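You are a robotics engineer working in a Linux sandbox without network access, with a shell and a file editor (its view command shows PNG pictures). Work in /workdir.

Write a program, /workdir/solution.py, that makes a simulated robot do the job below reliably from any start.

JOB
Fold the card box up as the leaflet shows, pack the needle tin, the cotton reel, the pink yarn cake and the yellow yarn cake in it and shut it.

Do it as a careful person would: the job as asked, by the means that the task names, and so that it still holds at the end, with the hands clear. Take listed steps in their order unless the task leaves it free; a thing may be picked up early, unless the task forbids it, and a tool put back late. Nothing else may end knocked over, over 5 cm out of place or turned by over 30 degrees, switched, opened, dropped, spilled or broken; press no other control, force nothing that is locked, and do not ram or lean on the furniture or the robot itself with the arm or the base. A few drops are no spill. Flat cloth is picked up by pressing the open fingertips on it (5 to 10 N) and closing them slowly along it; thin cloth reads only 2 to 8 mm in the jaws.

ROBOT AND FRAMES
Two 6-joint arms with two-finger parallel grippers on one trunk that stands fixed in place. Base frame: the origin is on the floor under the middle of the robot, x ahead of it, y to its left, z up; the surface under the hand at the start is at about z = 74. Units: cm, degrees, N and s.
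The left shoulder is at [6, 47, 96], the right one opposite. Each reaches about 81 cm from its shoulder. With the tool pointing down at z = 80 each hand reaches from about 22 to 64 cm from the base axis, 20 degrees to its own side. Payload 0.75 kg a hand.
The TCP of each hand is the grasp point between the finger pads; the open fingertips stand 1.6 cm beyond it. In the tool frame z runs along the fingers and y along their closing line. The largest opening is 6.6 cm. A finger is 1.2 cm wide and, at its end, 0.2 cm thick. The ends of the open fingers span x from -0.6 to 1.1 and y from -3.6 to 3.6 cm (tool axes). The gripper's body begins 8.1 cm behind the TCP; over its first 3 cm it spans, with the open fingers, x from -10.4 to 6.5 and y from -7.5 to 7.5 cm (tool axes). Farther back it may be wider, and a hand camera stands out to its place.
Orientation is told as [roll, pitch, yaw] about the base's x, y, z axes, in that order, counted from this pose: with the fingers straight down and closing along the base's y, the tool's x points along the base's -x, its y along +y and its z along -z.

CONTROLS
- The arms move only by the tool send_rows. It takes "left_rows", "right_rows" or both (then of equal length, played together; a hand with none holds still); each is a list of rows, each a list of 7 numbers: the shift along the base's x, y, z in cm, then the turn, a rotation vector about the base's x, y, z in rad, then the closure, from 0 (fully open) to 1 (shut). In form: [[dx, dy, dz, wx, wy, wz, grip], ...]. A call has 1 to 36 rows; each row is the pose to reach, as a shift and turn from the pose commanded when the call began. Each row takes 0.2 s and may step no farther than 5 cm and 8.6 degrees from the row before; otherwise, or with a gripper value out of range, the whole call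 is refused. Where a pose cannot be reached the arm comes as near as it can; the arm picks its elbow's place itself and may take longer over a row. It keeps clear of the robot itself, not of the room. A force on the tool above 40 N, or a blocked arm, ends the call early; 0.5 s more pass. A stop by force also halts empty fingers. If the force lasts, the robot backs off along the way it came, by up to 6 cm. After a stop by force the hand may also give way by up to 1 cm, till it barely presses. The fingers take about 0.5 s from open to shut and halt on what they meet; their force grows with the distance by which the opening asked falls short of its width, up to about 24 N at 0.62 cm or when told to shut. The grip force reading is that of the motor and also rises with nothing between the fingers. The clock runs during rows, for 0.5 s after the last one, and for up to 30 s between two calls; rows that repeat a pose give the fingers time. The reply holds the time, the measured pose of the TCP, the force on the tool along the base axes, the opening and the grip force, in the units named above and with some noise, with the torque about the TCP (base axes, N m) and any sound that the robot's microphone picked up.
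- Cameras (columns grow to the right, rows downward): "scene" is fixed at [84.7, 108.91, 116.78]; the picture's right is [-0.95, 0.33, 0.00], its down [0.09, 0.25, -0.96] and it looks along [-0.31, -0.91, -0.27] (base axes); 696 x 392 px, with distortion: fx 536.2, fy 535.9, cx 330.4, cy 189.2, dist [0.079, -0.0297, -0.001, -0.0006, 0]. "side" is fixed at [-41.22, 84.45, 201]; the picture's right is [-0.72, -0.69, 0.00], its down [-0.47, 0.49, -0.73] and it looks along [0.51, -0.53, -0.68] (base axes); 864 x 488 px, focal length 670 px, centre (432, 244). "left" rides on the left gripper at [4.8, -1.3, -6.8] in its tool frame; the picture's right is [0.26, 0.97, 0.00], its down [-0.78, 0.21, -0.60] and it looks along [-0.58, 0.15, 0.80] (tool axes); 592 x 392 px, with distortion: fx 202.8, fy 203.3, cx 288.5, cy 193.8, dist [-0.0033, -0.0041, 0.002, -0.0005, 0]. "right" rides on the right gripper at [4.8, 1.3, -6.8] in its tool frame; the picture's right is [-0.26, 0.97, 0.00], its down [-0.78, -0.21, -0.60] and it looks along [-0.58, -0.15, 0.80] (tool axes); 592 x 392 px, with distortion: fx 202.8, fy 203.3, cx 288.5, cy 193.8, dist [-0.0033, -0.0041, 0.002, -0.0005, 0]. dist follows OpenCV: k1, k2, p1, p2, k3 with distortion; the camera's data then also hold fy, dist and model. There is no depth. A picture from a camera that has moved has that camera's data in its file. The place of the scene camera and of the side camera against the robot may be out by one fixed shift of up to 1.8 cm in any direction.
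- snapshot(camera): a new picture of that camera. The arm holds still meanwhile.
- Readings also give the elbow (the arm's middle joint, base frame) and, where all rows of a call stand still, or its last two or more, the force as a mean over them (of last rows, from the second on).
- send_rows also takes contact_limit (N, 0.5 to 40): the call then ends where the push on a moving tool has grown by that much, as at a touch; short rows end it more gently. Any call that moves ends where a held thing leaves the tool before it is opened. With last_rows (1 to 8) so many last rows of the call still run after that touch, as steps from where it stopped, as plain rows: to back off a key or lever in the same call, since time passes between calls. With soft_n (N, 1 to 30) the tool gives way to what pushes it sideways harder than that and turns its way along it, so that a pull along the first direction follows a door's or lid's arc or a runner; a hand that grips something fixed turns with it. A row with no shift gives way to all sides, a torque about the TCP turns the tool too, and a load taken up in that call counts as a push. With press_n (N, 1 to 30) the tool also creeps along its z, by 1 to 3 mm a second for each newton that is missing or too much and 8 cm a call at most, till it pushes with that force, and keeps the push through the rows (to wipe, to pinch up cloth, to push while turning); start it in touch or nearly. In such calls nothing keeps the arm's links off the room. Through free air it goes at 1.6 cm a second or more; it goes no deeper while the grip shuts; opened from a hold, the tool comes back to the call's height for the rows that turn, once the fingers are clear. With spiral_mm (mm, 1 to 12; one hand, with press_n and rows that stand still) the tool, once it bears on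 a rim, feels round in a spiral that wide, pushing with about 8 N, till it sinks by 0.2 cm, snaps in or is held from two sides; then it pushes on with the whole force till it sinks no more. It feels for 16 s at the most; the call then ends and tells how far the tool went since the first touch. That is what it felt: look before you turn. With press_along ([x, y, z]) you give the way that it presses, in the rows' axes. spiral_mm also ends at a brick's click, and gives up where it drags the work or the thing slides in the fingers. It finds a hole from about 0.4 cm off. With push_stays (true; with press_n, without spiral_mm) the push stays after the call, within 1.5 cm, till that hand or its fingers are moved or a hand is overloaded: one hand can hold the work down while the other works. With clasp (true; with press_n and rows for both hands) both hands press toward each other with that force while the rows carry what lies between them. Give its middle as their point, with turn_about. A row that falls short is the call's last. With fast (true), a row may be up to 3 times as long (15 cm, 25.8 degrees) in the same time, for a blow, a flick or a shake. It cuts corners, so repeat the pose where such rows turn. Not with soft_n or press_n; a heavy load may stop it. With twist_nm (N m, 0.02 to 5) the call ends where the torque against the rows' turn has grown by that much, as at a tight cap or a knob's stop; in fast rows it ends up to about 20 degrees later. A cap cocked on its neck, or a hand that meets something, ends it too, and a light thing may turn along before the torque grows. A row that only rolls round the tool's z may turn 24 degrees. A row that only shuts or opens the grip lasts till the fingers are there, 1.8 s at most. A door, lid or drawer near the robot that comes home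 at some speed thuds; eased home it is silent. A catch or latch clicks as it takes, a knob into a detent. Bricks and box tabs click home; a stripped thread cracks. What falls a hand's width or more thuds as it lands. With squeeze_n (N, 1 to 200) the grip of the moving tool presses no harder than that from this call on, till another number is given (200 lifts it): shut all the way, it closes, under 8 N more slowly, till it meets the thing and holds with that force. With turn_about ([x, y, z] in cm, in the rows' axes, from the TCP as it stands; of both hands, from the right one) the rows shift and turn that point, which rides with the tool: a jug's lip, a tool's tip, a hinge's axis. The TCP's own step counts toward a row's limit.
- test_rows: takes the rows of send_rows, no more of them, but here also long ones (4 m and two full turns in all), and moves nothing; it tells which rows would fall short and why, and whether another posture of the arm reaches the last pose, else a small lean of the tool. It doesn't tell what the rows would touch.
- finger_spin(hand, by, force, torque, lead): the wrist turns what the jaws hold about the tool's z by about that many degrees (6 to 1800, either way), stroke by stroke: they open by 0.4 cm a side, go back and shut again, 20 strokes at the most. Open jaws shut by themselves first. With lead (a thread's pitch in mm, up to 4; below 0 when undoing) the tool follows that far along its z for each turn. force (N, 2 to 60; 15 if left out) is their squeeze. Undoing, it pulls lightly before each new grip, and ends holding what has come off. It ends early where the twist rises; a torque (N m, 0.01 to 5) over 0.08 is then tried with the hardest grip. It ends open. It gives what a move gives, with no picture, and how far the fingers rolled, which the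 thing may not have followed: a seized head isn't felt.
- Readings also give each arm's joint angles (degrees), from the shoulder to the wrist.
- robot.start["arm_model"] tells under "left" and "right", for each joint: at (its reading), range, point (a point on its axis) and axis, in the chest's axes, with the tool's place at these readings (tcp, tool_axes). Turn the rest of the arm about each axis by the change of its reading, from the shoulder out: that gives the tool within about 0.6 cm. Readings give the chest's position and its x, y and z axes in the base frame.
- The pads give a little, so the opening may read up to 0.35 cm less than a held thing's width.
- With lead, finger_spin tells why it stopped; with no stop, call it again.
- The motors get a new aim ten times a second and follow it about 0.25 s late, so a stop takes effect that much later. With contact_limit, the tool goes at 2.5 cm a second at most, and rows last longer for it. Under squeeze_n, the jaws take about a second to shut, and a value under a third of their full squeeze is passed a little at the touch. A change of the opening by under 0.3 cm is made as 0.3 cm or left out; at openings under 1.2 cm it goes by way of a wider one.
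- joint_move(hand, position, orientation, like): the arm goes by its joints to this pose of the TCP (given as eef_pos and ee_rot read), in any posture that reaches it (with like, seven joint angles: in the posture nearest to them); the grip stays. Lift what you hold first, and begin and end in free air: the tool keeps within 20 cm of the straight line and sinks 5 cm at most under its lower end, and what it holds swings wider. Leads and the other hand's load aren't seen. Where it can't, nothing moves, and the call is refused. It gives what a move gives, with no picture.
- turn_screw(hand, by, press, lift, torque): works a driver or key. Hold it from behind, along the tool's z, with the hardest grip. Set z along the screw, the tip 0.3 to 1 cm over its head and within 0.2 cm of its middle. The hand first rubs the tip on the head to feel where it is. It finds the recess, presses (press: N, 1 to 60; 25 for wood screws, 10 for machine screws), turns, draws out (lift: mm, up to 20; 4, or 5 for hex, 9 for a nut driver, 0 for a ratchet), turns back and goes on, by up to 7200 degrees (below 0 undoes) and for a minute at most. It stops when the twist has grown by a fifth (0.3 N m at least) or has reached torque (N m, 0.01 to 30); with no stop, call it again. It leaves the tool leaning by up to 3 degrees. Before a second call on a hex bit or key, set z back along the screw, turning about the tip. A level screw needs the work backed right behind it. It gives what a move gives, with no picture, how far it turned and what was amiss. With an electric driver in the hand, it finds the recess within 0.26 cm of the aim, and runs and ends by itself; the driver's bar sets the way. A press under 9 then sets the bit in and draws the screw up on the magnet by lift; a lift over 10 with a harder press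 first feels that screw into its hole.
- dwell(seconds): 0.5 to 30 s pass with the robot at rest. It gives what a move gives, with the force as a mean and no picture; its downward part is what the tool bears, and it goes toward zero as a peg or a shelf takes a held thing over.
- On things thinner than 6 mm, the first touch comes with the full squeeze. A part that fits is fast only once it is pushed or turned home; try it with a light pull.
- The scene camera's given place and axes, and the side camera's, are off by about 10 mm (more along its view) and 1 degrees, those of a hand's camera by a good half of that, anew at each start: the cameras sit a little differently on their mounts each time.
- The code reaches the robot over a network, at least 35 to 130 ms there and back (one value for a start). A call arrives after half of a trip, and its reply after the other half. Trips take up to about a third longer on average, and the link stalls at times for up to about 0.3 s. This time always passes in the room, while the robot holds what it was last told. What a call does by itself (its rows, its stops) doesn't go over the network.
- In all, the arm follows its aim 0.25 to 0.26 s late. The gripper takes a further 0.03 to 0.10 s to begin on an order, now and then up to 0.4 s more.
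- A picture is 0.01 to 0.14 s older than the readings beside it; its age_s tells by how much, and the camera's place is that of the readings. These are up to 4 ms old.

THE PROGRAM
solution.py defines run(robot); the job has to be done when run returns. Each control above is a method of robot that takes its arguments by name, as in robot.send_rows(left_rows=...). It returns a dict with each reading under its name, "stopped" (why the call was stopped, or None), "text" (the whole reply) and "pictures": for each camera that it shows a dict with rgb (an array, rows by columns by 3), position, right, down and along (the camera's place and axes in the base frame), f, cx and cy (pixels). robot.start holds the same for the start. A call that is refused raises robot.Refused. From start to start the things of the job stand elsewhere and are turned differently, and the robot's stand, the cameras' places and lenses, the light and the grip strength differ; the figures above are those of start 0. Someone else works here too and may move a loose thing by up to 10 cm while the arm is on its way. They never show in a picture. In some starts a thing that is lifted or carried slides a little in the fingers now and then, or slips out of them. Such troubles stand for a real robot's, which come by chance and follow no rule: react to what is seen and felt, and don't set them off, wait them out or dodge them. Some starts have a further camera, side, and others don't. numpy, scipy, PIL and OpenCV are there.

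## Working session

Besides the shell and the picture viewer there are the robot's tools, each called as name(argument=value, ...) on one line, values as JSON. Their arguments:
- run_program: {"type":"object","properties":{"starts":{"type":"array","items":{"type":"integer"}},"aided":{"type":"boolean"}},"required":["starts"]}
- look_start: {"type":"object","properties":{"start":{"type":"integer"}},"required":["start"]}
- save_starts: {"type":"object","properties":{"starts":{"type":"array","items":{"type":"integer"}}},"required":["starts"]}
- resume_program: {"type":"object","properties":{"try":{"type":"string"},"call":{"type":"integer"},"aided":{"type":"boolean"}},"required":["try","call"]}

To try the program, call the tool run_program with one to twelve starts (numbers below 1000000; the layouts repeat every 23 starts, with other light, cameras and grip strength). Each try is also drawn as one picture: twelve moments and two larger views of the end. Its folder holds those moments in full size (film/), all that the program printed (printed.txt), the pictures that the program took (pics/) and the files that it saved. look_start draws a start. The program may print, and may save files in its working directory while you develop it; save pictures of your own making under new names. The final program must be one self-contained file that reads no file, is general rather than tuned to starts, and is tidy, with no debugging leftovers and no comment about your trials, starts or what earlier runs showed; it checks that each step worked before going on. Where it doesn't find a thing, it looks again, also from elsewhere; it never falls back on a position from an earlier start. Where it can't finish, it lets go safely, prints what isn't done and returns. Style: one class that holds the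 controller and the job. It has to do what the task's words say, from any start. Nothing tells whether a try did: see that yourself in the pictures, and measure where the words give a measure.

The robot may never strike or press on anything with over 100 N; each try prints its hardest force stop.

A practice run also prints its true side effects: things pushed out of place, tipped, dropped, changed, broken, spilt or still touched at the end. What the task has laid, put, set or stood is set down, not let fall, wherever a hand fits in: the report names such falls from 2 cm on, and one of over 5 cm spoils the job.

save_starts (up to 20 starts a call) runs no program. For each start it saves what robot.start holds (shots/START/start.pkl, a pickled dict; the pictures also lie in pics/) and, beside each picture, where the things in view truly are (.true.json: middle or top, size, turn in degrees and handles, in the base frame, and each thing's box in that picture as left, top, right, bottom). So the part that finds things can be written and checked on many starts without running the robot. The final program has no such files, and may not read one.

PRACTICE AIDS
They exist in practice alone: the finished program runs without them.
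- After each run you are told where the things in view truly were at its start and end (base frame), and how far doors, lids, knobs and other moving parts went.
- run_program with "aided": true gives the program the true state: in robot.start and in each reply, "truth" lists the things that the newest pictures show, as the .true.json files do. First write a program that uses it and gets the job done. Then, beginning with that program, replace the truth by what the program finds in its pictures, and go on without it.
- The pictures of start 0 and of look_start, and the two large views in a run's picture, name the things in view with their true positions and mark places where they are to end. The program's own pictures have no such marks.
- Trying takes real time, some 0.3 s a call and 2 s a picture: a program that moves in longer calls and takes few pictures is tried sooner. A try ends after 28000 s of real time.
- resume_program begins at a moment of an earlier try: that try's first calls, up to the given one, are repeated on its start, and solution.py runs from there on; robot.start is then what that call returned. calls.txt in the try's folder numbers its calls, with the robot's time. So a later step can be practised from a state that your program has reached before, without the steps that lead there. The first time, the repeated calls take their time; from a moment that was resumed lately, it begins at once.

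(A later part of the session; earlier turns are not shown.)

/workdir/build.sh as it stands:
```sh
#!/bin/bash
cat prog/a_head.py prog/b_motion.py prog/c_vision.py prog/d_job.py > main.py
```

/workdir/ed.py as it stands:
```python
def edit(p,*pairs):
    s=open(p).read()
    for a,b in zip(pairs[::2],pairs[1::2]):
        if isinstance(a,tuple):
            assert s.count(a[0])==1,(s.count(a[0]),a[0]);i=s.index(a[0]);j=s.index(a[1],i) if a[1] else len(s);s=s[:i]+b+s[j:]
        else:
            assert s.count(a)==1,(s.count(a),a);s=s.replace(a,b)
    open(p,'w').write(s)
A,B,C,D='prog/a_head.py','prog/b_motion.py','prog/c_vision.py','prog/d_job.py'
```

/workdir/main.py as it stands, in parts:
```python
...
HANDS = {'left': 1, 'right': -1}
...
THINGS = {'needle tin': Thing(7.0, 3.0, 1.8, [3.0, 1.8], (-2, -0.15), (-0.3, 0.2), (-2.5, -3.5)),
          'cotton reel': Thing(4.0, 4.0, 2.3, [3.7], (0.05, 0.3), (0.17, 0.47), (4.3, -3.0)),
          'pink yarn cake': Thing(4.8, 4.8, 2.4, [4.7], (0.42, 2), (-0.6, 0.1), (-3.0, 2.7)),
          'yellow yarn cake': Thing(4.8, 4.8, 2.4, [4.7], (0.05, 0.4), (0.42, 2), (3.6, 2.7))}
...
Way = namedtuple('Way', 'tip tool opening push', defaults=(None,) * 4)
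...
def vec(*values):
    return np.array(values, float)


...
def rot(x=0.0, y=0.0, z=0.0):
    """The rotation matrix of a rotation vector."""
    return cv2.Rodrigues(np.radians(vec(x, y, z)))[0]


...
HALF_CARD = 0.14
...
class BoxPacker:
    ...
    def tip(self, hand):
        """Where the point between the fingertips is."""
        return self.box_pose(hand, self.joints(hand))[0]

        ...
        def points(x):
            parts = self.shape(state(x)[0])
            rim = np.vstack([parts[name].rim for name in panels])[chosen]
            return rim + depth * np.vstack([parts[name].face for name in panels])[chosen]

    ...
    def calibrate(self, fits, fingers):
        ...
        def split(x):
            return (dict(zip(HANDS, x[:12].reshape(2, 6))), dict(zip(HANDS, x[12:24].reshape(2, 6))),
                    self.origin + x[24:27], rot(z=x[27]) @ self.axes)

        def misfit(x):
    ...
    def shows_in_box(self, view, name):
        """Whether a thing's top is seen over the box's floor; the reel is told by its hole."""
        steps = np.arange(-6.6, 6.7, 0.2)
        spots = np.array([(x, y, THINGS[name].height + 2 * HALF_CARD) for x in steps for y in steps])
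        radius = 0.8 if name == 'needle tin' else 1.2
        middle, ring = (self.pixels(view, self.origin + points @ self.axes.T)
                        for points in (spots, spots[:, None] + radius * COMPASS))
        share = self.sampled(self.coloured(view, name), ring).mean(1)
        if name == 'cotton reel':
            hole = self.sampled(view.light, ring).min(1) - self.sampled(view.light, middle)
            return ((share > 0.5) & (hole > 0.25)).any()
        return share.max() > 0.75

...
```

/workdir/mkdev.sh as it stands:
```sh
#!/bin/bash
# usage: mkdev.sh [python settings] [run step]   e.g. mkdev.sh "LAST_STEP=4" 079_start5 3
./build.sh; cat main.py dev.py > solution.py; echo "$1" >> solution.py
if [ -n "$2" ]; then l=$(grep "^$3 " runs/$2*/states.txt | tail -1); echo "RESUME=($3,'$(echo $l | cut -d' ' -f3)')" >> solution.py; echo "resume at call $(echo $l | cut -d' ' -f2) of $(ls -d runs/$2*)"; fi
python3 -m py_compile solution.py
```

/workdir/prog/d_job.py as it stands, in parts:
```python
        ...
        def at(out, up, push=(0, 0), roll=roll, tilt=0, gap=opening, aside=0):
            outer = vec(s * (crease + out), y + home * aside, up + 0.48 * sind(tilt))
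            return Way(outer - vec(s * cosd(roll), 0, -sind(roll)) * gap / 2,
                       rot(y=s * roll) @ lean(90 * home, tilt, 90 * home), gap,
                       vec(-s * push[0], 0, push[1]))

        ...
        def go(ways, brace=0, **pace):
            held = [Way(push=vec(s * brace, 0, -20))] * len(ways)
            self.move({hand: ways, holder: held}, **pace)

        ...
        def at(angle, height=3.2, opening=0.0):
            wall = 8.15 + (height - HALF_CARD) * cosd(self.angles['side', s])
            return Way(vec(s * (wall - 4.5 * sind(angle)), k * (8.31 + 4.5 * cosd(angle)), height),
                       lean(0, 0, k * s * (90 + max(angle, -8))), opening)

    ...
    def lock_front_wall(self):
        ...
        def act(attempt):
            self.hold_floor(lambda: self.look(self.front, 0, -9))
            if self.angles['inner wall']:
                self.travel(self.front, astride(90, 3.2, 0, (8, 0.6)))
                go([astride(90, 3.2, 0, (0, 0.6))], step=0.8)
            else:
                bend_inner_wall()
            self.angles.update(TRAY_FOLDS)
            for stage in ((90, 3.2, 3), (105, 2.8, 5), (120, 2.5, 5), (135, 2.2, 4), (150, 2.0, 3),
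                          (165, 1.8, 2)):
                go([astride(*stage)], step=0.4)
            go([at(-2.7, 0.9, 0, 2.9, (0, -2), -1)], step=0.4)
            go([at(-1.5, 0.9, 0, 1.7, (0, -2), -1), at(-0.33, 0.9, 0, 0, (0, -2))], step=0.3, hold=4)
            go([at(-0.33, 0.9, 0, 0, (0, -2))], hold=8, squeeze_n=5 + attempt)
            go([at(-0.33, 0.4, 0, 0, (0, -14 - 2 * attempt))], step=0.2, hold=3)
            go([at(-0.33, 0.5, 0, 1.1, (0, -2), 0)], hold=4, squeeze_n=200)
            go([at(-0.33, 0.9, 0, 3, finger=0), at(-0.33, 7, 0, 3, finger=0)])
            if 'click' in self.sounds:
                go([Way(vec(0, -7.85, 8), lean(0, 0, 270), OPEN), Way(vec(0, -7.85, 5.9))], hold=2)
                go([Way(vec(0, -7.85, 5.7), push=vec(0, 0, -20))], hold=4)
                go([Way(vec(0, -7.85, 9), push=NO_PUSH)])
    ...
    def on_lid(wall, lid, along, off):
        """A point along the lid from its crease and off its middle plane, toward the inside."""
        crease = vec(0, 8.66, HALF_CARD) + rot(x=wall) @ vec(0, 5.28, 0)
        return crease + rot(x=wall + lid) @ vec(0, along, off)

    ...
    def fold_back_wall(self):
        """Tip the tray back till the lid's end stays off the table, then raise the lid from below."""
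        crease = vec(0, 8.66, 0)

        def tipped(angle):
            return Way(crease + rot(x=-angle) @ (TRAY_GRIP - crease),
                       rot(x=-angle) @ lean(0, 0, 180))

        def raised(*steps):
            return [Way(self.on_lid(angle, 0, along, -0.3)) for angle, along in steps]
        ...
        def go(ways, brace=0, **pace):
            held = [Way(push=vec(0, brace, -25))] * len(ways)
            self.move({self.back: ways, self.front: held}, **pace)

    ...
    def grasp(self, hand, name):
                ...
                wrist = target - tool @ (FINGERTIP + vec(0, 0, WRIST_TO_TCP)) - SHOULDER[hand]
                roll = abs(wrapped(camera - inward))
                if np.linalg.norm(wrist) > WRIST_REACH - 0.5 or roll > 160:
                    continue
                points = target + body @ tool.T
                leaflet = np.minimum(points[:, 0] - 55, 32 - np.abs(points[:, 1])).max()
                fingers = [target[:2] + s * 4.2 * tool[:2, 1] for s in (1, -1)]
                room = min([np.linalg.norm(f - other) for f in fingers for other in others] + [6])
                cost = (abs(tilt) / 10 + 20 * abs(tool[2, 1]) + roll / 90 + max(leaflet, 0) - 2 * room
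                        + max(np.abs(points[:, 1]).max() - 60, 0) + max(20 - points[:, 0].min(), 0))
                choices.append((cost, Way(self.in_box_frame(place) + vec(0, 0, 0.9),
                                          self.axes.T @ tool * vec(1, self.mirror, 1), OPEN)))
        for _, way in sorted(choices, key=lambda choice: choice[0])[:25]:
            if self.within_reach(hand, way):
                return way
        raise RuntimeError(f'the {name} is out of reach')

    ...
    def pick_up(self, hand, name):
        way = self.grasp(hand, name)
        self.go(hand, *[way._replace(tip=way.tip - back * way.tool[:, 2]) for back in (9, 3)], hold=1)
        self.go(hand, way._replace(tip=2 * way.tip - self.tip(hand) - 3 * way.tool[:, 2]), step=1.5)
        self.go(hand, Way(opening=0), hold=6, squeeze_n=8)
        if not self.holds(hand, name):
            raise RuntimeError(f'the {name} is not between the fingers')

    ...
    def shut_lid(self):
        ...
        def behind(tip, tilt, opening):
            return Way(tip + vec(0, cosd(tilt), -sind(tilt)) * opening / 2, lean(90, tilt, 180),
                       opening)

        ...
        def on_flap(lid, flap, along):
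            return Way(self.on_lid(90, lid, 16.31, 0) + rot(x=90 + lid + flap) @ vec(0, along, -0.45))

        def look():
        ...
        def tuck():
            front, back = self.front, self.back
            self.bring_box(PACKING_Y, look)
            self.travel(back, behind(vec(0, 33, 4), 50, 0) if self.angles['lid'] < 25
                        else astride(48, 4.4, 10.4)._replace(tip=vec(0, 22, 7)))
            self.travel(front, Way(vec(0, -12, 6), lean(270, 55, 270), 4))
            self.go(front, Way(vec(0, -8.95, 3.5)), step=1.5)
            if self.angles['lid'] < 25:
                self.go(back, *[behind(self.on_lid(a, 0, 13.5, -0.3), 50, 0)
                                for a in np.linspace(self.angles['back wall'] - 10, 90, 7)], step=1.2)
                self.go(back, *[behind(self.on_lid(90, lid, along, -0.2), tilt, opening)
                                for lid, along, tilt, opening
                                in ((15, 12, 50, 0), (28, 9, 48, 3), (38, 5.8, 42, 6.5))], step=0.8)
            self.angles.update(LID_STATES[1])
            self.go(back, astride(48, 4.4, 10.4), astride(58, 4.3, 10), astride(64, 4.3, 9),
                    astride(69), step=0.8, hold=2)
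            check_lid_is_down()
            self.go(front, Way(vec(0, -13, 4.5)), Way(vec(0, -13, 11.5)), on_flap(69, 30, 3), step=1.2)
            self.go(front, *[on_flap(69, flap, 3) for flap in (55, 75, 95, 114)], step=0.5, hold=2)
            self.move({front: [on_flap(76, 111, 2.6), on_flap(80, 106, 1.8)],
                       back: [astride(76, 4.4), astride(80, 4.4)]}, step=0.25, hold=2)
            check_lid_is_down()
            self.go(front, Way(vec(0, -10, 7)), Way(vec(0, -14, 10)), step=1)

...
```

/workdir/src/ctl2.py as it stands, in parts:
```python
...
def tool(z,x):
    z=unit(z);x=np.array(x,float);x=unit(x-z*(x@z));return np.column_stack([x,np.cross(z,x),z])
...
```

```bash
cd /workdir && python3 - <<'E'
from ed import *
edit(C,
"""            return (dict(zip(HANDS, x[:12].reshape(2, 6))), dict(zip(HANDS, x[12:24].reshape(2, 6))),
                    self.origin + x[24:27], rot(z=x[27]) @ self.axes)
""",
"""            offsets, mounts = (dict(zip(HANDS, part)) for part in x[:24].reshape(2, 2, 6))
            return offsets, mounts, self.origin + x[24:27], rot(z=x[27]) @ self.axes
""",
"""        steps = np.arange(-6.6, 6.7, 0.2)
        spots = np.array([(x, y, THINGS[name].height + 2 * HALF_CARD) for x in steps for y in steps])
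""",
"""        steps, top = np.arange(-6.6, 6.7, 0.2), THINGS[name].height + 2 * HALF_CARD
        spots = np.array([(x, y, top) for x in steps for y in steps])
""")
edit(D,
"""            go([at(-1.5, 0.9, 0, 1.7, (0, -2), -1), at(-0.33, 0.9, 0, 0, (0, -2))], step=0.3, hold=4)
            go([at(-0.33, 0.9, 0, 0, (0, -2))], hold=8, squeeze_n=5 + attempt)
""",
"""            pinch = at(-0.33, 0.9, 0, 0, (0, -2))
            go([at(-1.5, 0.9, 0, 1.7, (0, -2), -1), pinch], step=0.3, hold=4)
            go([pinch], hold=8, squeeze_n=5 + attempt)
""",
'"""Tip the tray back till the lid\'s end stays off the table, then raise the lid from below."""',
'"""Tip the tray back so that the lid stays off the table, then raise the lid from below."""',
"""                cost = (abs(tilt) / 10 + 20 * abs(tool[2, 1]) + roll / 90 + max(leaflet, 0) - 2 * room
                        + max(np.abs(points[:, 1]).max() - 60, 0) + max(20 - points[:, 0].min(), 0))
""",
"""                overhang = (leaflet, np.abs(points[:, 1]).max() - 60, 20 - points[:, 0].min())
                cost = (abs(tilt) / 10 + 20 * abs(tool[2, 1]) + roll / 90 - 2 * room
                        + np.maximum(overhang, 0).sum())
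""",
"""        self.go(hand, *[way._replace(tip=way.tip - back * way.tool[:, 2]) for back in (9, 3)], hold=1)
        self.go(hand, way._replace(tip=2 * way.tip - self.tip(hand) - 3 * way.tool[:, 2]), step=1.5)
""",
"""        ahead = way.tool[:, 2]
        self.go(hand, *[way._replace(tip=way.tip - back * ahead) for back in (9, 3)], hold=1)
        self.go(hand, way._replace(tip=2 * way.tip - self.tip(hand) - 3 * ahead), step=1.5)
""",
"""            return Way(self.on_lid(90, lid, 16.31, 0) + rot(x=90 + lid + flap) @ vec(0, along, -0.45))
""",
"""            crease = self.on_lid(90, lid, 16.31, 0)
            return Way(crease + rot(x=90 + lid + flap) @ vec(0, along, -0.45))
""",
"""                self.go(back, *[behind(self.on_lid(a, 0, 13.5, -0.3), 50, 0)
                                for a in np.linspace(self.angles['back wall'] - 10, 90, 7)], step=1.2)
""",
"""                walls = np.linspace(self.angles['back wall'] - 10, 90, 7)
                self.go(back, *[behind(self.on_lid(wall, 0, 13.5, -0.3), 50, 0) for wall in walls],
                        step=1.2)
""",
"""            self.go(front, Way(vec(0, -13, 4.5)), Way(vec(0, -13, 11.5)), on_flap(69, 30, 3), step=1.2)
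""",
"""            self.go(front, Way(vec(0, -13, 4.5)), Way(vec(0, -13, 11.5)), on_flap(69, 30, 3),
                    step=1.2)
""")
E
./build.sh; awk 'length>100{print FILENAME": "FNR": "length": "$0}' prog/*.py; cat dev.py; ./mkdev.sh "MAX_MISHAPS=8"
```

```text
# ---- development harness ----
import base64, pickle, sys, time, traceback
np.set_printoptions(precision=2, suppress=True, linewidth=220)
KEYS = {'front wall': 'front wall', 'wall top': 'wall top', 'inner wall': 'inner wall', 'back wall': 'back wall', 'lid': 'lid', 'flap': 'lid flap'}
def short(n): return n if isinstance(n, str) else f'{n[0]}{n[1]:+d}'
class Proxy:
    def __init__(s, robot, dev):
        s.r, s.dev, s.Refused, s.start, s.n = robot, dev, robot.Refused, robot.start, 0
    def __getattr__(s, k):
        def call(**kw):
            s.n += 1
            try: rep = getattr(s.r, k)(**kw)
            except s.Refused as e:
                s.dev.log(f'REFUSED {k} {e}'); raise
            s.dev.take(rep); s.last = rep
            return rep
        return call
class Dev(BoxPacker):
    def __init__(s, robot):
        s.T, s.shown, s.f, s.nv, s.t = {}, {}, open('log.txt', 'w'), 0, 0
        super().__init__(Proxy(robot, s)); s.take(robot.start); s.first = 0
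    def take(s, rep):
        for t in rep.get('truth') or []: s.T[t['name']] = t
        s.t = rep.get('time_s', s.t)
    def log(s, *a, show=False):
        print(f'[{s.robot.n} {s.t:.0f}s]', *a, file=s.f, flush=True)
        if show: print(f'[{s.robot.n}]', *a)
    def tname(s, n):
        if isinstance(n, str): return 'card box ' + KEYS.get(n, n)
        side = 'right' if n[1] * s.mirror > 0 else 'left'
        return f"card box {side} {'lid wing' if n[0] == 'wing' else n[0]}"
    def true_angles(s): return {n: s.T[s.tname(n)]['now'] for n in PANELS if 'now' in s.T.get(s.tname(n), {})}
    def box_error(s):
        b = s.T.get('card box')
        if not b: return f'box {s.origin} {heading(s.axes[0] * vec(1, -s.mirror, 1)):.1f}'
        yaw = heading(s.axes[:, 0] * s.mirror)
        return f"box {s.origin} err {s.origin[:2] - b['centre'][:2]} yaw {yaw:.1f} err {wrapped(yaw - b['yaw']):.1f}"
    def where(s, depth=2):
        f, tag = sys._getframe(depth), []
        while f and len(tag) < 2:
            if f.f_code.co_name not in ('move', 'go', 'work_front', 'play', 'note', 'anchor'): tag.append(f'{f.f_code.co_name}:{f.f_lineno}')
            f = f.f_back
        return '<'.join(tag)
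    def note(s, reply):
        super().note(reply)
        now = {n: v for n, v in s.true_angles().items() if abs(v - s.shown.get(n, 0)) >= 1}; s.shown.update(now)
        x = ''
        for h in HANDS:
            t, a = s.tip(h), s.aim(h)
            if t[2] < 14 or np.linalg.norm(t - a.tip) > 0.6: x += f" {h[0].upper()}{t.round(1)} d{(t - a.tip).round(1)} F{(vec(*reply[h + '_force']) @ s.axes).round(0)} o{s.gap(h)}"
        s.log(s.where(), x, ' '.join(f'{short(n)}={v}' for n, v in now.items()), ' '.join(re.findall('heard: [^.]*', reply['text'])),
              f"STOP {reply['stopped']}" if reply['stopped'] else '', 'REACH ' + reply['text'][:300] if 'out of reach' in reply['text'] else '')
    def commands(s, hand, targets):
        J = np.array([t[0] for t in targets])
        if np.abs(J[:, 3]).max() > 100 or (np.abs(J[:, 3]).max() > 70 and J[:, 4].min() < 33): s.log('WRIST', s.where(3), hand, 'j4', J[:, 3].min().round(), J[:, 3].max().round(), 'j5', J[:, 4].min().round(), J[:, 4].max().round(), 'now', s.joints(hand).round())
        return super().commands(hand, targets)
    def snapshot(s, hand):
        pic = s.robot.snapshot(camera=hand)['pictures'][hand]; s.nv += 1
        with open(f'view{s.robot.n:03d}.pkl', 'wb') as f:
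            pickle.dump(dict(hand=hand, pic={**pic, 'rgb': cv2.imencode('.png', pic['rgb'])[1]}, state=s.state(), truth=dict(s.T), where=s.where()), f)
        return s.read_picture(hand, pic)
    def state(s):
        return {k: v for k, v in s.__dict__.items() if k not in ('robot', 'surveyed', 'f', 'T', 'shown', 'first', 'readings')} | {
            'calls': s.robot.n, 'readings': {k: v for k, v in s.readings.items() if k not in ('pictures', 'truth', 'text')}}
    def fit_box(s, *a, **kw):
        fit = super().fit_box(*a, **kw); s.lastfit = s.__dict__.get('lastfit', [])[-1:] + [fit]; return fit
    def match_box(s, view, steady, panels, hinges, guesses):
        ok = super().match_box(view, steady, panels, hinges, guesses); fits = s.__dict__.pop('lastfit'); fit = ([f for f in fits if f.origin is s.origin] or fits)[-1]; T = s.true_angles()
        s.log(f'LOOK ok={ok} share {fit.share:.2f} n={len(fit.points)} sig {fit.sigma[[0, 1, 5]]}', s.box_error(),
              ' '.join(f"{short(n)} {fit.angles[n]:.0f}±{g:.1f}/{T.get(n)}" for n, g in zip(hinges, fit.sigma[6:])))
        return ok
    def find_blank(s, views):
        t = time.process_time(); ok = super().find_blank(views); s.__dict__.pop('lastfit', None)
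        s.log('BLANK', ok, s.mirror, s.box_error(), s.offsets, s.mounts, 'edge', s.table_edge, f'cpu {time.process_time() - t:.0f}'); return ok
    def calibrate(s, fits, fingers):
        e = super().calibrate(fits, fingers); s.log(f'CAL {e:.2f} fits', [(f.view.hand[0], len(f.points)) for f in fits]); return e
    def find_thing(s, view, name, *a, **kw):
        r = super().find_thing(view, name, *a, **kw); t = s.T.get(name)
        if r or 'find_things' not in s.where(): s.log('THING', name, [(p.round(1), round(e, 2)) for p, e in r], t and (t['centre'], t['yaw']))
        return r
    def back_off(s):
        s.log('MISHAP', ' | '.join(f'{f.name}:{f.lineno}' for f in traceback.extract_tb(sys.exc_info()[2])), sys.exc_info()[1], show=True)
        s.mishaps = getattr(s, 'mishaps', 0) + 1
        super().back_off()
        if s.mishaps > MAX_MISHAPS: raise Enough
    def steps(s):
        def wrap(i, name, step):
            def f():
                if i > LAST_STEP: raise Enough
                s.log(f'STEP {i} {name}'); step(); s.__dict__.pop('lastfit', None)
                with open('states.txt', 'a') as g: print(i + 1, s.robot.n, base64.b64encode(pickle.dumps(s.state())).decode(), file=g)
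                s.log(f'DONE {i} {name}', s.box_error(), ' '.join(f'{short(n)}={v}' for n, v in s.true_angles().items() if abs(v) > 3))
            return name, f
        return [wrap(i, *st) for i, st in enumerate(super().steps())][s.first:]
class Enough(Exception): pass
MAX_MISHAPS, LAST_STEP, RESUME, FRESH = 6, 99, None, False
def run(robot):
    d = Dev(robot)
    if RESUME:
        st = pickle.loads(base64.b64decode(RESUME[1])); d.first = RESUME[0]; d.robot.n = st.pop('calls')
        if 'left_joint angles' in robot.start: st.pop('readings')
        d.__dict__.update(st)
        if FRESH:
            d.start_from_readings(); d.opening = {h: d.gap(h) for h in HANDS}
    try: d.run()
    except Enough: print('enough')
    except Exception:
        d.log('CRASH', traceback.format_exc(), show=True)
    print(f't={d.t:.0f}', ' '.join(f'{short(n)}={v}' for n, v in d.true_angles().items() if abs(v) > 3))
```

run_program(starts=[112,113,114,115,116,117,118,119,120,121,122,123], aided=true)

```text
start 112: the program ran to its end; ended at 1138 s after 559 calls; force stops 0; side effects: none; picture: runs/106_start112/film.png
truly, at the start (base frame, cm): card box middle [44.6, -5.7, 74.1], turned 30.0 degrees; needle tin middle [38.0, -52.7, 74.9], turned -40.0 degrees; card box inside top [44.5, -5.6, 74.3], turned 30.0 degrees; cotton reel middle [33.6, -27.4, 75.1], turned -159.0 degrees; pink yarn cake middle [40.8, 30.3, 75.2], turned 178.0 degrees; yellow yarn cake middle [53.9, 30.2, 75.2], turned -136.0 degrees; card box left front ear middle [40.9, -20.9, 74.1], turned to -0.0 degrees (shut 90.0, open 0.0); card box left side middle [35.3, -11.2, 74.1], turned to -0.0 degrees (shut 90.0, open 0.0); card box front wall middle [50.3, -15.5, 74.1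], turned to -0.0 degrees (shut 90.0, open 0.0); card box wall top middle [51.8, -18.1, 74.1], turned to -0.0 degrees (shut 90.0, open 0.0); card box inner wall middle [53.3, -20.7, 74.1], turned to -0.0 degrees (shut 90.0, open 0.0); card box lid middle [33.5, 13.4, 74.1], turned to 0.0 degrees (shut 90.0, open 0.0); card box left back ear middle [29.6, -1.4, 74.1], turned to 0.0 degrees (shut 90.0, open 0.0); card box left lid wing middle [24.9, 8.8, 74.1], turned to 0.0 degrees (shut 90.0, open 0.0); card box back wall middle [38.9, 4.1, 74.1], turned to -0.0 degrees (shut 90.0, open 0.0); card box right lid wing middle [41.8, 18.6, 74.1], turned to 0.0 degrees (shut 90.0, open 0.0)
truly, at the end (base frame, cm): card box middle [38.9, 0.0, 74.1], turned -1.0 degrees; needle tin middle [36.4, -3.5, 75.2], turned -1.0 degrees; card box inside top [38.9, 0.1, 74.3], turned -1.0 degrees; cotton reel middle [43.3, -3.2, 75.4], turned 175.0 degrees; pink yarn cake middle [35.8, 2.6, 75.5], turned -176.0 degrees; yellow yarn cake middle [42.3, 2.5, 75.5], turned -131.0 degrees; card box wall top middle [38.8, -8.4, 79.5], turned to 85.5 degrees (shut 90.0, open 0.0); card box front wall middle [38.8, -8.7, 76.8], turned to 89.5 degrees (shut 90.0, open 0.0); card box inner wall middle [38.8, -8.0, 76.9], turned to 93.7 degrees (shut 90.0, open 0.0); card box lid flap middle [38.8, -7.6, 77.2], turned to 87.3 degrees (shut 90.0, open 0.0); card box left front ear middle [33.6, -8.3, 76.8], turned to 89.6 degrees (shut 90.0, open 0.0); card box right front ear middle [44.0, -8.4, 76.8], turned to 89.6 degrees (shut 90.0, open 0.0); card box lid middle [38.9, 0.7, 79.4], turned to 92.4 degrees (shut 90.0, open 0.0); card box back wall middle [39.0, 8.7, 76.8], turned to 87.7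 degrees (shut 90.0, open 0.0); card box left back ear middle [33.7, 8.4, 76.8], turned to 89.6 degrees (shut 90.0, open 0.0); card box right back ear middle [44.2, 8.2, 76.8], turned to 89.6 degrees (shut 90.0, open 0.0)
truly, parts that move: card box left front ear turns from 90 (shut) to 0 (open) degrees: -0 at the start, -68.4 to 155.4 on the way, 89.6 at the end; card box left side turns from 90 (shut) to 0 (open) degrees: -0 at the start, -0 to 157.8 on the way, 90 at the end; card box front wall turns from 90 (shut) to 0 (open) degrees: -0 at the start, -0.1 to 90.5 on the way, 89.5 at the end; card box wall top turns from 90 (shut) to 0 (open) degrees: -0 at the start, -0 to 97.9 on the way, 85.5 at the end; card box inner wall turns from 90 (shut) to 0 (open) degrees: -0 at the start, -0 to 109.5 on the way, 93.7 at the end; card box lid turns from 90 (shut) to 0 (open) degrees: 0 at the start, -1.5 to 92.4 on the way, 92.4 at the end; card box left back ear turns from 90 (shut) to 0 (open) degrees: 0 at the start, -68.3 to 156 on the way, 89.6 at the end; card box left lid wing turns from 90 (shut) to 0 (open) degrees: 0 at the start, 0 to 160.9 on the way, 95.2 at the end
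[461] MISHAP until:781 | act:1414 | carry:1387 | go:356 | move:306 | play:348 a move was stopped
The box is folded, packed and shut.
t=1138 front wall=89.5 wall top=85.5 inner wall=93.7 back wall=87.7 lid=92.4 flap=87.3 side+1=90.6 front ear+1=89.6 back ear+1=89.6 wing+1=95.9 side-1=90.0 front ear-1=89.6 back ear-1=89.6 wing-1=95.2

start 113: the program ran to its end; ended at 1016 s after 482 calls; force stops 0; side effects: none; picture: runs/106_start113/film.png
truly, at the start (base frame, cm): card box middle [32.4, -4.6, 74.1], turned 13.0 degrees; needle tin middle [48.5, -35.6, 74.9], turned 121.0 degrees; card box inside top [32.3, -4.4, 74.3], turned 13.0 degrees; cotton reel middle [32.7, -36.1, 75.1], turned -59.0 degrees; pink yarn cake middle [40.4, 50.4, 75.2], turned 80.0 degrees; yellow yarn cake middle [36.0, 33.2, 75.2], turned -22.0 degrees; card box lid middle [27.3, 17.0, 74.1], turned to 0.0 degrees (shut 90.0, open 0.0); card box right lid wing middle [36.8, 19.5, 74.1], turned to 0.0 degrees (shut 90.0, open 0.0); card box back wall middle [29.8, 6.4, 74.1], turned to -0.0 degrees (shut 90.0, open 0.0); card box right back ear middle [40.3, 8.8, 74.1], turned to 0.0 degrees (shut 90.0, open 0.0); card box front wall middle [34.9, -15.6, 74.1], turned to -0.0 degrees (shut 90.0, open 0.0); card box wall top middle [35.6, -18.5, 74.1], turned to -0.0 degrees (shut 90.0, open 0.0); card box inner wall middle [36.3, -21.4, 74.1], turned to -0.0 degrees (shut 90.0, open 0.0); card box left front ear middle [24.4, -18.0, 74.1], turned to -0.0 degrees (shut 90.0, open 0.0); card box left lid wing middle [17.8, 15.1, 74.1], turned to 0.0 degrees (shut 90.0, open 0.0); card box lid flap middle [25.0, 27.0, 74.1], turned to 0.0 degrees (shut 90.0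, open 0.0)
truly, at the end (base frame, cm): card box middle [40.0, -0.1, 74.1], turned 1.0 degrees; needle tin middle [37.4, -3.5, 75.2], turned -179.0 degrees; card box inside top [40.0, 0.1, 74.3], turned 1.0 degrees; cotton reel middle [44.1, -3.3, 75.4], turned -82.0 degrees; pink yarn cake middle [36.4, 3.0, 75.5], turned 75.0 degrees; yellow yarn cake middle [43.5, 2.8, 75.5], turned -11.0 degrees; card box wall top middle [40.1, -8.4, 79.5], turned to 85.9 degrees (shut 90.0, open 0.0); card box front wall middle [40.1, -8.7, 76.8], turned to 89.5 degrees (shut 90.0, open 0.0); card box inner wall middle [40.1, -8.0, 76.9], turned to 93.3 degrees (shut 90.0, open 0.0); card box lid flap middle [40.1, -7.6, 77.2], turned to 87.2 degrees (shut 90.0, open 0.0); card box left front ear middle [34.9, -8.5, 76.8], turned to 89.6 degrees (shut 90.0, open 0.0); card box right front ear middle [45.3, -8.3, 76.7], turned to 89.6 degrees (shut 90.0, open 0.0); card box lid middle [40.0, 0.6, 79.4], turned to 92.5 degrees (shut 90.0, open 0.0); card box back wall middle [39.9, 8.7, 76.8], turned to 87.7 degrees (shut 90.0, open 0.0); card box right back ear middle [45.0, 8.4, 76.7], turned to 89.5 degrees (shut 90.0, open 0.0); card box left back ear middle [34.7, 8.2, 76.8], turned to 89.5 degrees (shut 90.0, open 0.0)
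truly, parts that move: card box lid turns from 90 (shut) to 0 (open) degrees: 0 at the start, -1.5 to 92.5 on the way, 92.5 at the end; card box right lid wing turns from 90 (shut) to 0 (open) degrees: 0 at the start, 0 to 162.8 on the way, 96.2 at the end; card box back wall turns from 90 (shut) to 0 (open) degrees: -0 at the start, -1.7 to 90.5 on the way, 87.7 at the end; card box right back ear turns from 90 (shut) to 0 (open) degrees: 0 at the start, -51.9 to 154.2 on the way, 89.5 at the end; card box front wall turns from 90 (shut) to 0 (open) degrees: -0 at the start, -0.1 to 90.5 on the way, 89.5 at the end; card box wall top turns from 90 (shut) to 0 (open) degrees: -0 at the start, -0 to 97.6 on the way, 85.9 at the end; card box inner wall turns from 90 (shut) to 0 (open) degrees: -0 at the start, -0 to 109.5 on the way, 93.3 at the end; card box left front ear turns from 90 (shut) to 0 (open) degrees: -0 at the start, -50.7 to 155.9 on the way, 89.6 at the end
The box is folded, packed and shut.
t=1016 front wall=89.5 wall top=85.9 inner wall=93.3 back wall=87.7 lid=92.5 flap=87.2 side+1=91.1 front ear+1=89.6 back ear+1=89.5 wing+1=96.2 side-1=89.9 front ear-1=89.6 back ear-1=89.5 wing-1=96.7

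start 114: the program ran to its end; ended at 1012 s after 482 calls; force stops 0; side effects: none; picture: runs/106_start114/film.png
truly, at the start (base frame, cm): card box middle [37.8, -3.7, 74.1], turned 6.0 degrees; needle tin middle [51.7, -31.6, 74.9], turned 37.0 degrees; card box inside top [37.8, -3.5, 74.3], turned 6.0 degrees; cotton reel middle [25.4, -32.7, 75.1], turned 152.0 degrees; pink yarn cake middle [54.2, 33.6, 75.2], turned -103.0 degrees; yellow yarn cake middle [45.9, 42.2, 75.2], turned -101.0 degrees; card box wall top middle [39.4, -17.9, 74.1], turned to -0.0 degrees (shut 90.0, open 0.0); card box inner wall middle [39.7, -20.8, 74.1], turned to -0.0 degrees (shut 90.0, open 0.0); card box front wall middle [39.1, -14.9, 74.1], turned to -0.0 degrees (shut 90.0, open 0.0); card box left front ear middle [28.3, -16.0, 74.1], turned to -0.0 degrees (shut 90.0, open 0.0); card box right front ear middle [49.8, -13.7, 74.1], turned to -0.0 degrees (shut 90.0, open 0.0); card box left side middle [27.1, -4.8, 74.1], turned to -0.0 degrees (shut 90.0, open 0.0); card box lid middle [35.4, 18.3, 74.1], turned to 0.0 degrees (shut 90.0, open 0.0); card box lid flap middle [34.3, 28.6, 74.1], turned to 0.0 degrees (shut 90.0, open 0.0); card box right lid wing middle [45.1, 19.7, 74.1], turned to 0.0 degrees (shut 90.0, open 0.0); card box right side middle [48.6, -2.5, 74.1], turned to -0.0 degrees (shut 90.0, open 0.0)
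truly, at the end (base frame, cm): card box middle [39.8, -0.4, 74.1], turned 0.0 degrees; needle tin middle [36.5, -3.8, 75.2], turned -180.0 degrees; card box inside top [39.8, -0.2, 74.3], turned 0.0 degrees; cotton reel middle [44.1, -3.4, 75.4], turned 100.0 degrees; pink yarn cake middle [36.3, 2.5, 75.5], turned -107.0 degrees; yellow yarn cake middle [42.9, 2.4, 75.5], turned -95.0 degrees; card box wall top middle [39.8, -8.8, 79.5], turned to 86.5 degrees (shut 90.0, open 0.0); card box front wall middle [39.8, -9.1, 76.8], turned to 89.5 degrees (shut 90.0, open 0.0); card box inner wall middle [39.8, -8.4, 76.9], turned to 92.8 degrees (shut 90.0, open 0.0); card box lid flap middle [39.8, -7.9, 77.2], turned to 87.3 degrees (shut 90.0, open 0.0); card box left front ear middle [34.6, -8.8, 76.8], turned to 89.6 degrees (shut 90.0, open 0.0); card box right front ear middle [45.0, -8.7, 76.8], turned to 89.6 degrees (shut 90.0, open 0.0); card box lid middle [39.8, 0.3, 79.4], turned to 92.4 degrees (shut 90.0, open 0.0); card box back wall middle [39.7, 8.4, 76.8], turned to 87.6 degrees (shut 90.0, open 0.0); card box left back ear middle [34.5, 7.9, 76.8], turned to 89.5 degrees (shut 90.0, open 0.0); card box right back ear middle [44.9, 8.0, 76.8], turned to 89.5 degrees (shut 90.0, open 0.0)
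truly, parts that move: card box wall top turns from 90 (shut) to 0 (open) degrees: -0 at the start, -0.1 to 98.4 on the way, 86.5 at the end; card box inner wall turns from 90 (shut) to 0 (open) degrees: -0 at the start, -0 to 109.4 on the way, 92.8 at the end; card box front wall turns from 90 (shut) to 0 (open) degrees: -0 at the start, -0.1 to 90.5 on the way, 89.5 at the end; card box left front ear turns from 90 (shut) to 0 (open) degrees: -0 at the start, -58.6 to 156 on the way, 89.6 at the end; card box right front ear turns from 90 (shut) to 0 (open) degrees: -0 at the start, -48.9 to 154.6 on the way, 89.6 at the end; card box left side turns from 90 (shut) to 0 (open) degrees: -0 at the start, -0 to 154.8 on the way, 90 at the end; card box lid turns from 90 (shut) to 0 (open) degrees: 0 at the start, -1.6 to 92.4 on the way, 92.4 at the end; card box lid flap turns from 90 (shut) to 0 (open) degrees: 0 at the start, 0 to 131.5 on the way, 87.3 at the end
The box is folded, packed and shut.
t=1012 front wall=89.5 wall top=86.5 inner wall=92.8 back wall=87.6 lid=92.4 flap=87.3 side+1=90.9 front ear+1=89.6 back ear+1=89.5 wing+1=95.0 side-1=90.0 front ear-1=89.6 back ear-1=89.5 wing-1=94.9

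start 115: the program ran to its end; ended at 1077 s after 505 calls; force stops 0; side effects: none; picture: runs/106_start115/film.png
truly, at the start (base frame, cm): card box middle [43.7, -12.0, 74.1], turned 3.0 degrees; needle tin middle [60.7, -34.8, 74.9], turned 4.0 degrees; card box inside top [43.7, -11.8, 74.3], turned 3.0 degrees; cotton reel middle [46.2, -46.2, 75.1], turned 86.0 degrees; pink yarn cake middle [65.2, 21.0, 75.2], turned 3.0 degrees; yellow yarn cake middle [64.8, 30.6, 75.2], turned 90.0 degrees; card box left lid wing middle [32.7, 9.9, 74.1], turned to 0.0 degrees (shut 90.0, open 0.0); card box inner wall middle [44.7, -29.2, 74.1], turned to -0.0 degrees (shut 90.0, open 0.0); card box lid middle [42.4, 10.1, 74.1], turned to 0.0 degrees (shut 90.0, open 0.0); card box wall top middle [44.6, -26.3, 74.1], turned to -0.0 degrees (shut 90.0, open 0.0); card box left back ear middle [32.3, -1.4, 74.1], turned to 0.0 degrees (shut 90.0, open 0.0); card box front wall middle [44.4, -23.3, 74.1], turned to -0.0 degrees (shut 90.0, open 0.0); card box lid flap middle [41.8, 20.4, 74.1], turned to 0.0 degrees (shut 90.0, open 0.0); card box back wall middle [43.1, -0.7, 74.1], turned to -0.0 degrees (shut 90.0, open 0.0); card box right front ear middle [55.2, -22.6, 74.1], turned to -0.0 degrees (shut 90.0, open 0.0); card box left front ear middle [33.6, -23.9, 74.1], turned to -0.0 degrees (shut 90.0, open 0.0)
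truly, at the end (base frame, cm): card box middle [39.6, -0.1, 74.1], turned 0.0 degrees; needle tin middle [37.3, -3.4, 75.2], turned 0.0 degrees; card box inside top [39.6, 0.1, 74.3], turned 0.0 degrees; cotton reel middle [43.9, -3.2, 75.4], turned 84.0 degrees; pink yarn cake middle [35.2, 2.4, 75.5], turned 31.0 degrees; yellow yarn cake middle [42.8, 2.4, 75.5], turned 104.0 degrees; card box wall top middle [39.6, -8.5, 79.5], turned to 85.2 degrees (shut 90.0, open 0.0); card box front wall middle [39.6, -8.8, 76.8], turned to 89.5 degrees (shut 90.0, open 0.0); card box inner wall middle [39.6, -8.1, 76.9], turned to 94.0 degrees (shut 90.0, open 0.0); card box lid flap middle [39.6, -7.6, 77.2], turned to 87.1 degrees (shut 90.0, open 0.0); card box left front ear middle [34.4, -8.4, 76.8], turned to 89.6 degrees (shut 90.0, open 0.0); card box right front ear middle [44.8, -8.5, 76.8], turned to 89.6 degrees (shut 90.0, open 0.0); card box lid middle [39.6, 0.6, 79.4], turned to 92.6 degrees (shut 90.0, open 0.0); card box back wall middle [39.7, 8.7, 76.8], turned to 87.7 degrees (shut 90.0, open 0.0); card box right back ear middle [44.9, 8.2, 76.8], turned to 89.6 degrees (shut 90.0, open 0.0); card box left back ear middle [34.5, 8.3, 76.8], turned to 89.6 degrees (shut 90.0, open 0.0)
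truly, parts that move: card box left lid wing turns from 90 (shut) to 0 (open) degrees: 0 at the start, 0 to 164.3 on the way, 97.5 at the end; card box inner wall turns from 90 (shut) to 0 (open) degrees: -0 at the start, -0 to 109.6 on the way, 94 at the end; card box lid turns from 90 (shut) to 0 (open) degrees: 0 at the start, -1.6 to 92.6 on the way, 92.6 at the end; card box wall top turns from 90 (shut) to 0 (open) degrees: -0 at the start, -0.1 to 98.6 on the way, 85.2 at the end; card box left back ear turns from 90 (shut) to 0 (open) degrees: 0 at the start, -60.5 to 155.5 on the way, 89.6 at the end; card box front wall turns from 90 (shut) to 0 (open) degrees: -0 at the start, -0.1 to 90.5 on the way, 89.5 at the end; card box lid flap turns from 90 (shut) to 0 (open) degrees: 0 at the start, 0 to 131.4 on the way, 87.1 at the end; card box back wall turns from 90 (shut) to 0 (open) degrees: -0 at the start, -0.6 to 90.5 on the way, 87.7 at the end
[405] MISHAP until:781 | act:1413 | pick_up:1380 the needle tin is not between the fingers
The box is folded, packed and shut.
t=1077 front wall=89.5 wall top=85.2 inner wall=94.0 back wall=87.7 lid=92.6 flap=87.1 side+1=90.0 front ear+1=89.6 back ear+1=89.6 wing+1=97.1 side-1=90.5 front ear-1=89.6 back ear-1=89.6 wing-1=97.5

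start 116: the program ran to its end; ended at 1069 s after 501 calls; force stops 0; side effects: none; picture: runs/106_start116/film.png
truly, at the start (base frame, cm): card box middle [37.2, -12.1, 74.1], turned -26.0 degrees; needle tin middle [63.1, -44.8, 74.9], turned 88.0 degrees; card box inside top [37.2, -12.0, 74.3], turned -26.0 degrees; cotton reel middle [29.5, -53.0, 75.1], turned 71.0 degrees; pink yarn cake middle [29.4, 35.9, 75.2], turned -159.0 degrees; yellow yarn cake middle [49.2, 31.1, 75.2], turned 105.0 degrees; card box front wall middle [32.2, -22.3, 74.1], turned to -0.0 degrees (shut 90.0, open 0.0); card box wall top middle [30.8, -25.0, 74.1], turned to -0.0 degrees (shut 90.0, open 0.0); card box right front ear middle [41.9, -27.0, 74.1], turned to -0.0 degrees (shut 90.0, open 0.0); card box inner wall middle [29.5, -27.6, 74.1], turned to -0.0 degrees (shut 90.0, open 0.0); card box left back ear middle [32.4, 2.7, 74.1], turned to 0.0 degrees (shut 90.0, open 0.0); card box right side middle [46.9, -16.9, 74.1], turned to -0.0 degrees (shut 90.0, open 0.0); card box left front ear middle [22.5, -17.5, 74.1], turned to -0.0 degrees (shut 90.0, open 0.0); card box left side middle [27.5, -7.4, 74.1], turned to -0.0 degrees (shut 90.0, open 0.0); card box left lid wing middle [38.3, 12.3, 74.1], turned to 0.0 degrees (shut 90.0, open 0.0); card box back wall middle [42.2, -2.0, 74.1], turned to -0.0 degrees (shut 90.0, open 0.0)
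truly, at the end (base frame, cm): card box middle [39.7, -0.5, 74.1], turned -1.0 degrees; needle tin middle [37.1, -4.0, 75.2], turned -1.0 degrees; card box inside top [39.7, -0.3, 74.3], turned -1.0 degrees; cotton reel middle [44.3, -3.7, 75.4], turned 84.0 degrees; pink yarn cake middle [36.7, 2.3, 75.5], turned -147.0 degrees; yellow yarn cake middle [43.3, 2.0, 75.5], turned 110.0 degrees; card box wall top middle [39.6, -8.8, 79.5], turned to 86.2 degrees (shut 90.0, open 0.0); card box front wall middle [39.6, -9.2, 76.8], turned to 89.5 degrees (shut 90.0, open 0.0); card box inner wall middle [39.6, -8.5, 76.9], turned to 93.0 degrees (shut 90.0, open 0.0); card box lid flap middle [39.6, -8.0, 77.2], turned to 87.3 degrees (shut 90.0, open 0.0); card box right front ear middle [44.8, -8.9, 76.8], turned to 89.6 degrees (shut 90.0, open 0.0); card box left front ear middle [34.4, -8.8, 76.8], turned to 89.6 degrees (shut 90.0, open 0.0); card box lid middle [39.7, 0.2, 79.4], turned to 92.4 degrees (shut 90.0, open 0.0); card box back wall middle [39.9, 8.3, 76.8], turned to 87.7 degrees (shut 90.0, open 0.0); card box left back ear middle [34.6, 7.9, 76.8], turned to 89.6 degrees (shut 90.0, open 0.0); card box right back ear middle [45.1, 7.8, 76.8], turned to 89.5 degrees (shut 90.0, open 0.0)
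truly, parts that move: card box front wall turns from 90 (shut) to 0 (open) degrees: -0 at the start, -0.1 to 90.5 on the way, 89.5 at the end; card box wall top turns from 90 (shut) to 0 (open) degrees: -0 at the start, -0 to 97.4 on the way, 86.2 at the end; card box right front ear turns from 90 (shut) to 0 (open) degrees: -0 at the start, -47.8 to 155.7 on the way, 89.6 at the end; card box inner wall turns from 90 (shut) to 0 (open) degrees: -0 at the start, -0 to 109.6 on the way, 93 at the end; card box left back ear turns from 90 (shut) to 0 (open) degrees: 0 at the start, -61.9 to 155.9 on the way, 89.6 at the end; card box right side turns from 90 (shut) to 0 (open) degrees: -0 at the start, -0 to 152 on the way, 89.9 at the end; card box left front ear turns from 90 (shut) to 0 (open) degrees: -0 at the start, -62 to 155.7 on the way, 89.6 at the end; card box left side turns from 90 (shut) to 0 (open) degrees: -0 at the start, -0 to 155.8 on the way, 90 at the end
The box is folded, packed and shut.
t=1069 front wall=89.5 wall top=86.2 inner wall=93.0 back wall=87.7 lid=92.4 flap=87.3 side+1=89.9 front ear+1=89.6 back ear+1=89.5 wing+1=98.2 side-1=90.0 front ear-1=89.6 back ear-1=89.6 wing-1=96.5

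start 117: the program ran to its end; ended at 1041 s after 499 calls; force stops 0; side effects: none; picture: runs/106_start117/film.png
truly, at the start (base frame, cm): card box middle [33.6, -9.8, 74.1], turned -33.0 degrees; needle tin middle [41.6, -38.2, 74.9], turned 164.0 degrees; card box inside top [33.7, -9.7, 74.3], turned -33.0 degrees; cotton reel middle [43.4, -31.2, 75.1], turned 33.0 degrees; pink yarn cake middle [24.9, 36.3, 75.2], turned 159.0 degrees; yellow yarn cake middle [58.9, 34.7, 75.2], turned -163.0 degrees; card box right front ear middle [36.6, -25.1, 74.1], turned to -0.0 degrees (shut 90.0, open 0.0); card box left lid wing middle [37.5, 14.4, 74.1], turned to 0.0 degrees (shut 90.0, open 0.0); card box front wall middle [27.5, -19.4, 74.1], turned to -0.0 degrees (shut 90.0, open 0.0); card box left back ear middle [30.6, 5.5, 74.1], turned to 0.0 degrees (shut 90.0, open 0.0); card box right side middle [42.7, -15.7, 74.1], turned to -0.0 degrees (shut 90.0, open 0.0); card box wall top middle [25.9, -21.9, 74.1], turned to -0.0 degrees (shut 90.0, open 0.0); card box inner wall middle [24.3, -24.4, 74.1], turned to -0.0 degrees (shut 90.0, open 0.0); card box lid middle [45.6, 8.8, 74.1], turned to 0.0 degrees (shut 90.0, open 0.0); card box back wall middle [39.7, -0.3, 74.1], turned to -0.0 degrees (shut 90.0, open 0.0); card box left front ear middle [18.5, -13.5, 74.1], turned to -0.0 degrees (shut 90.0, open 0.0)
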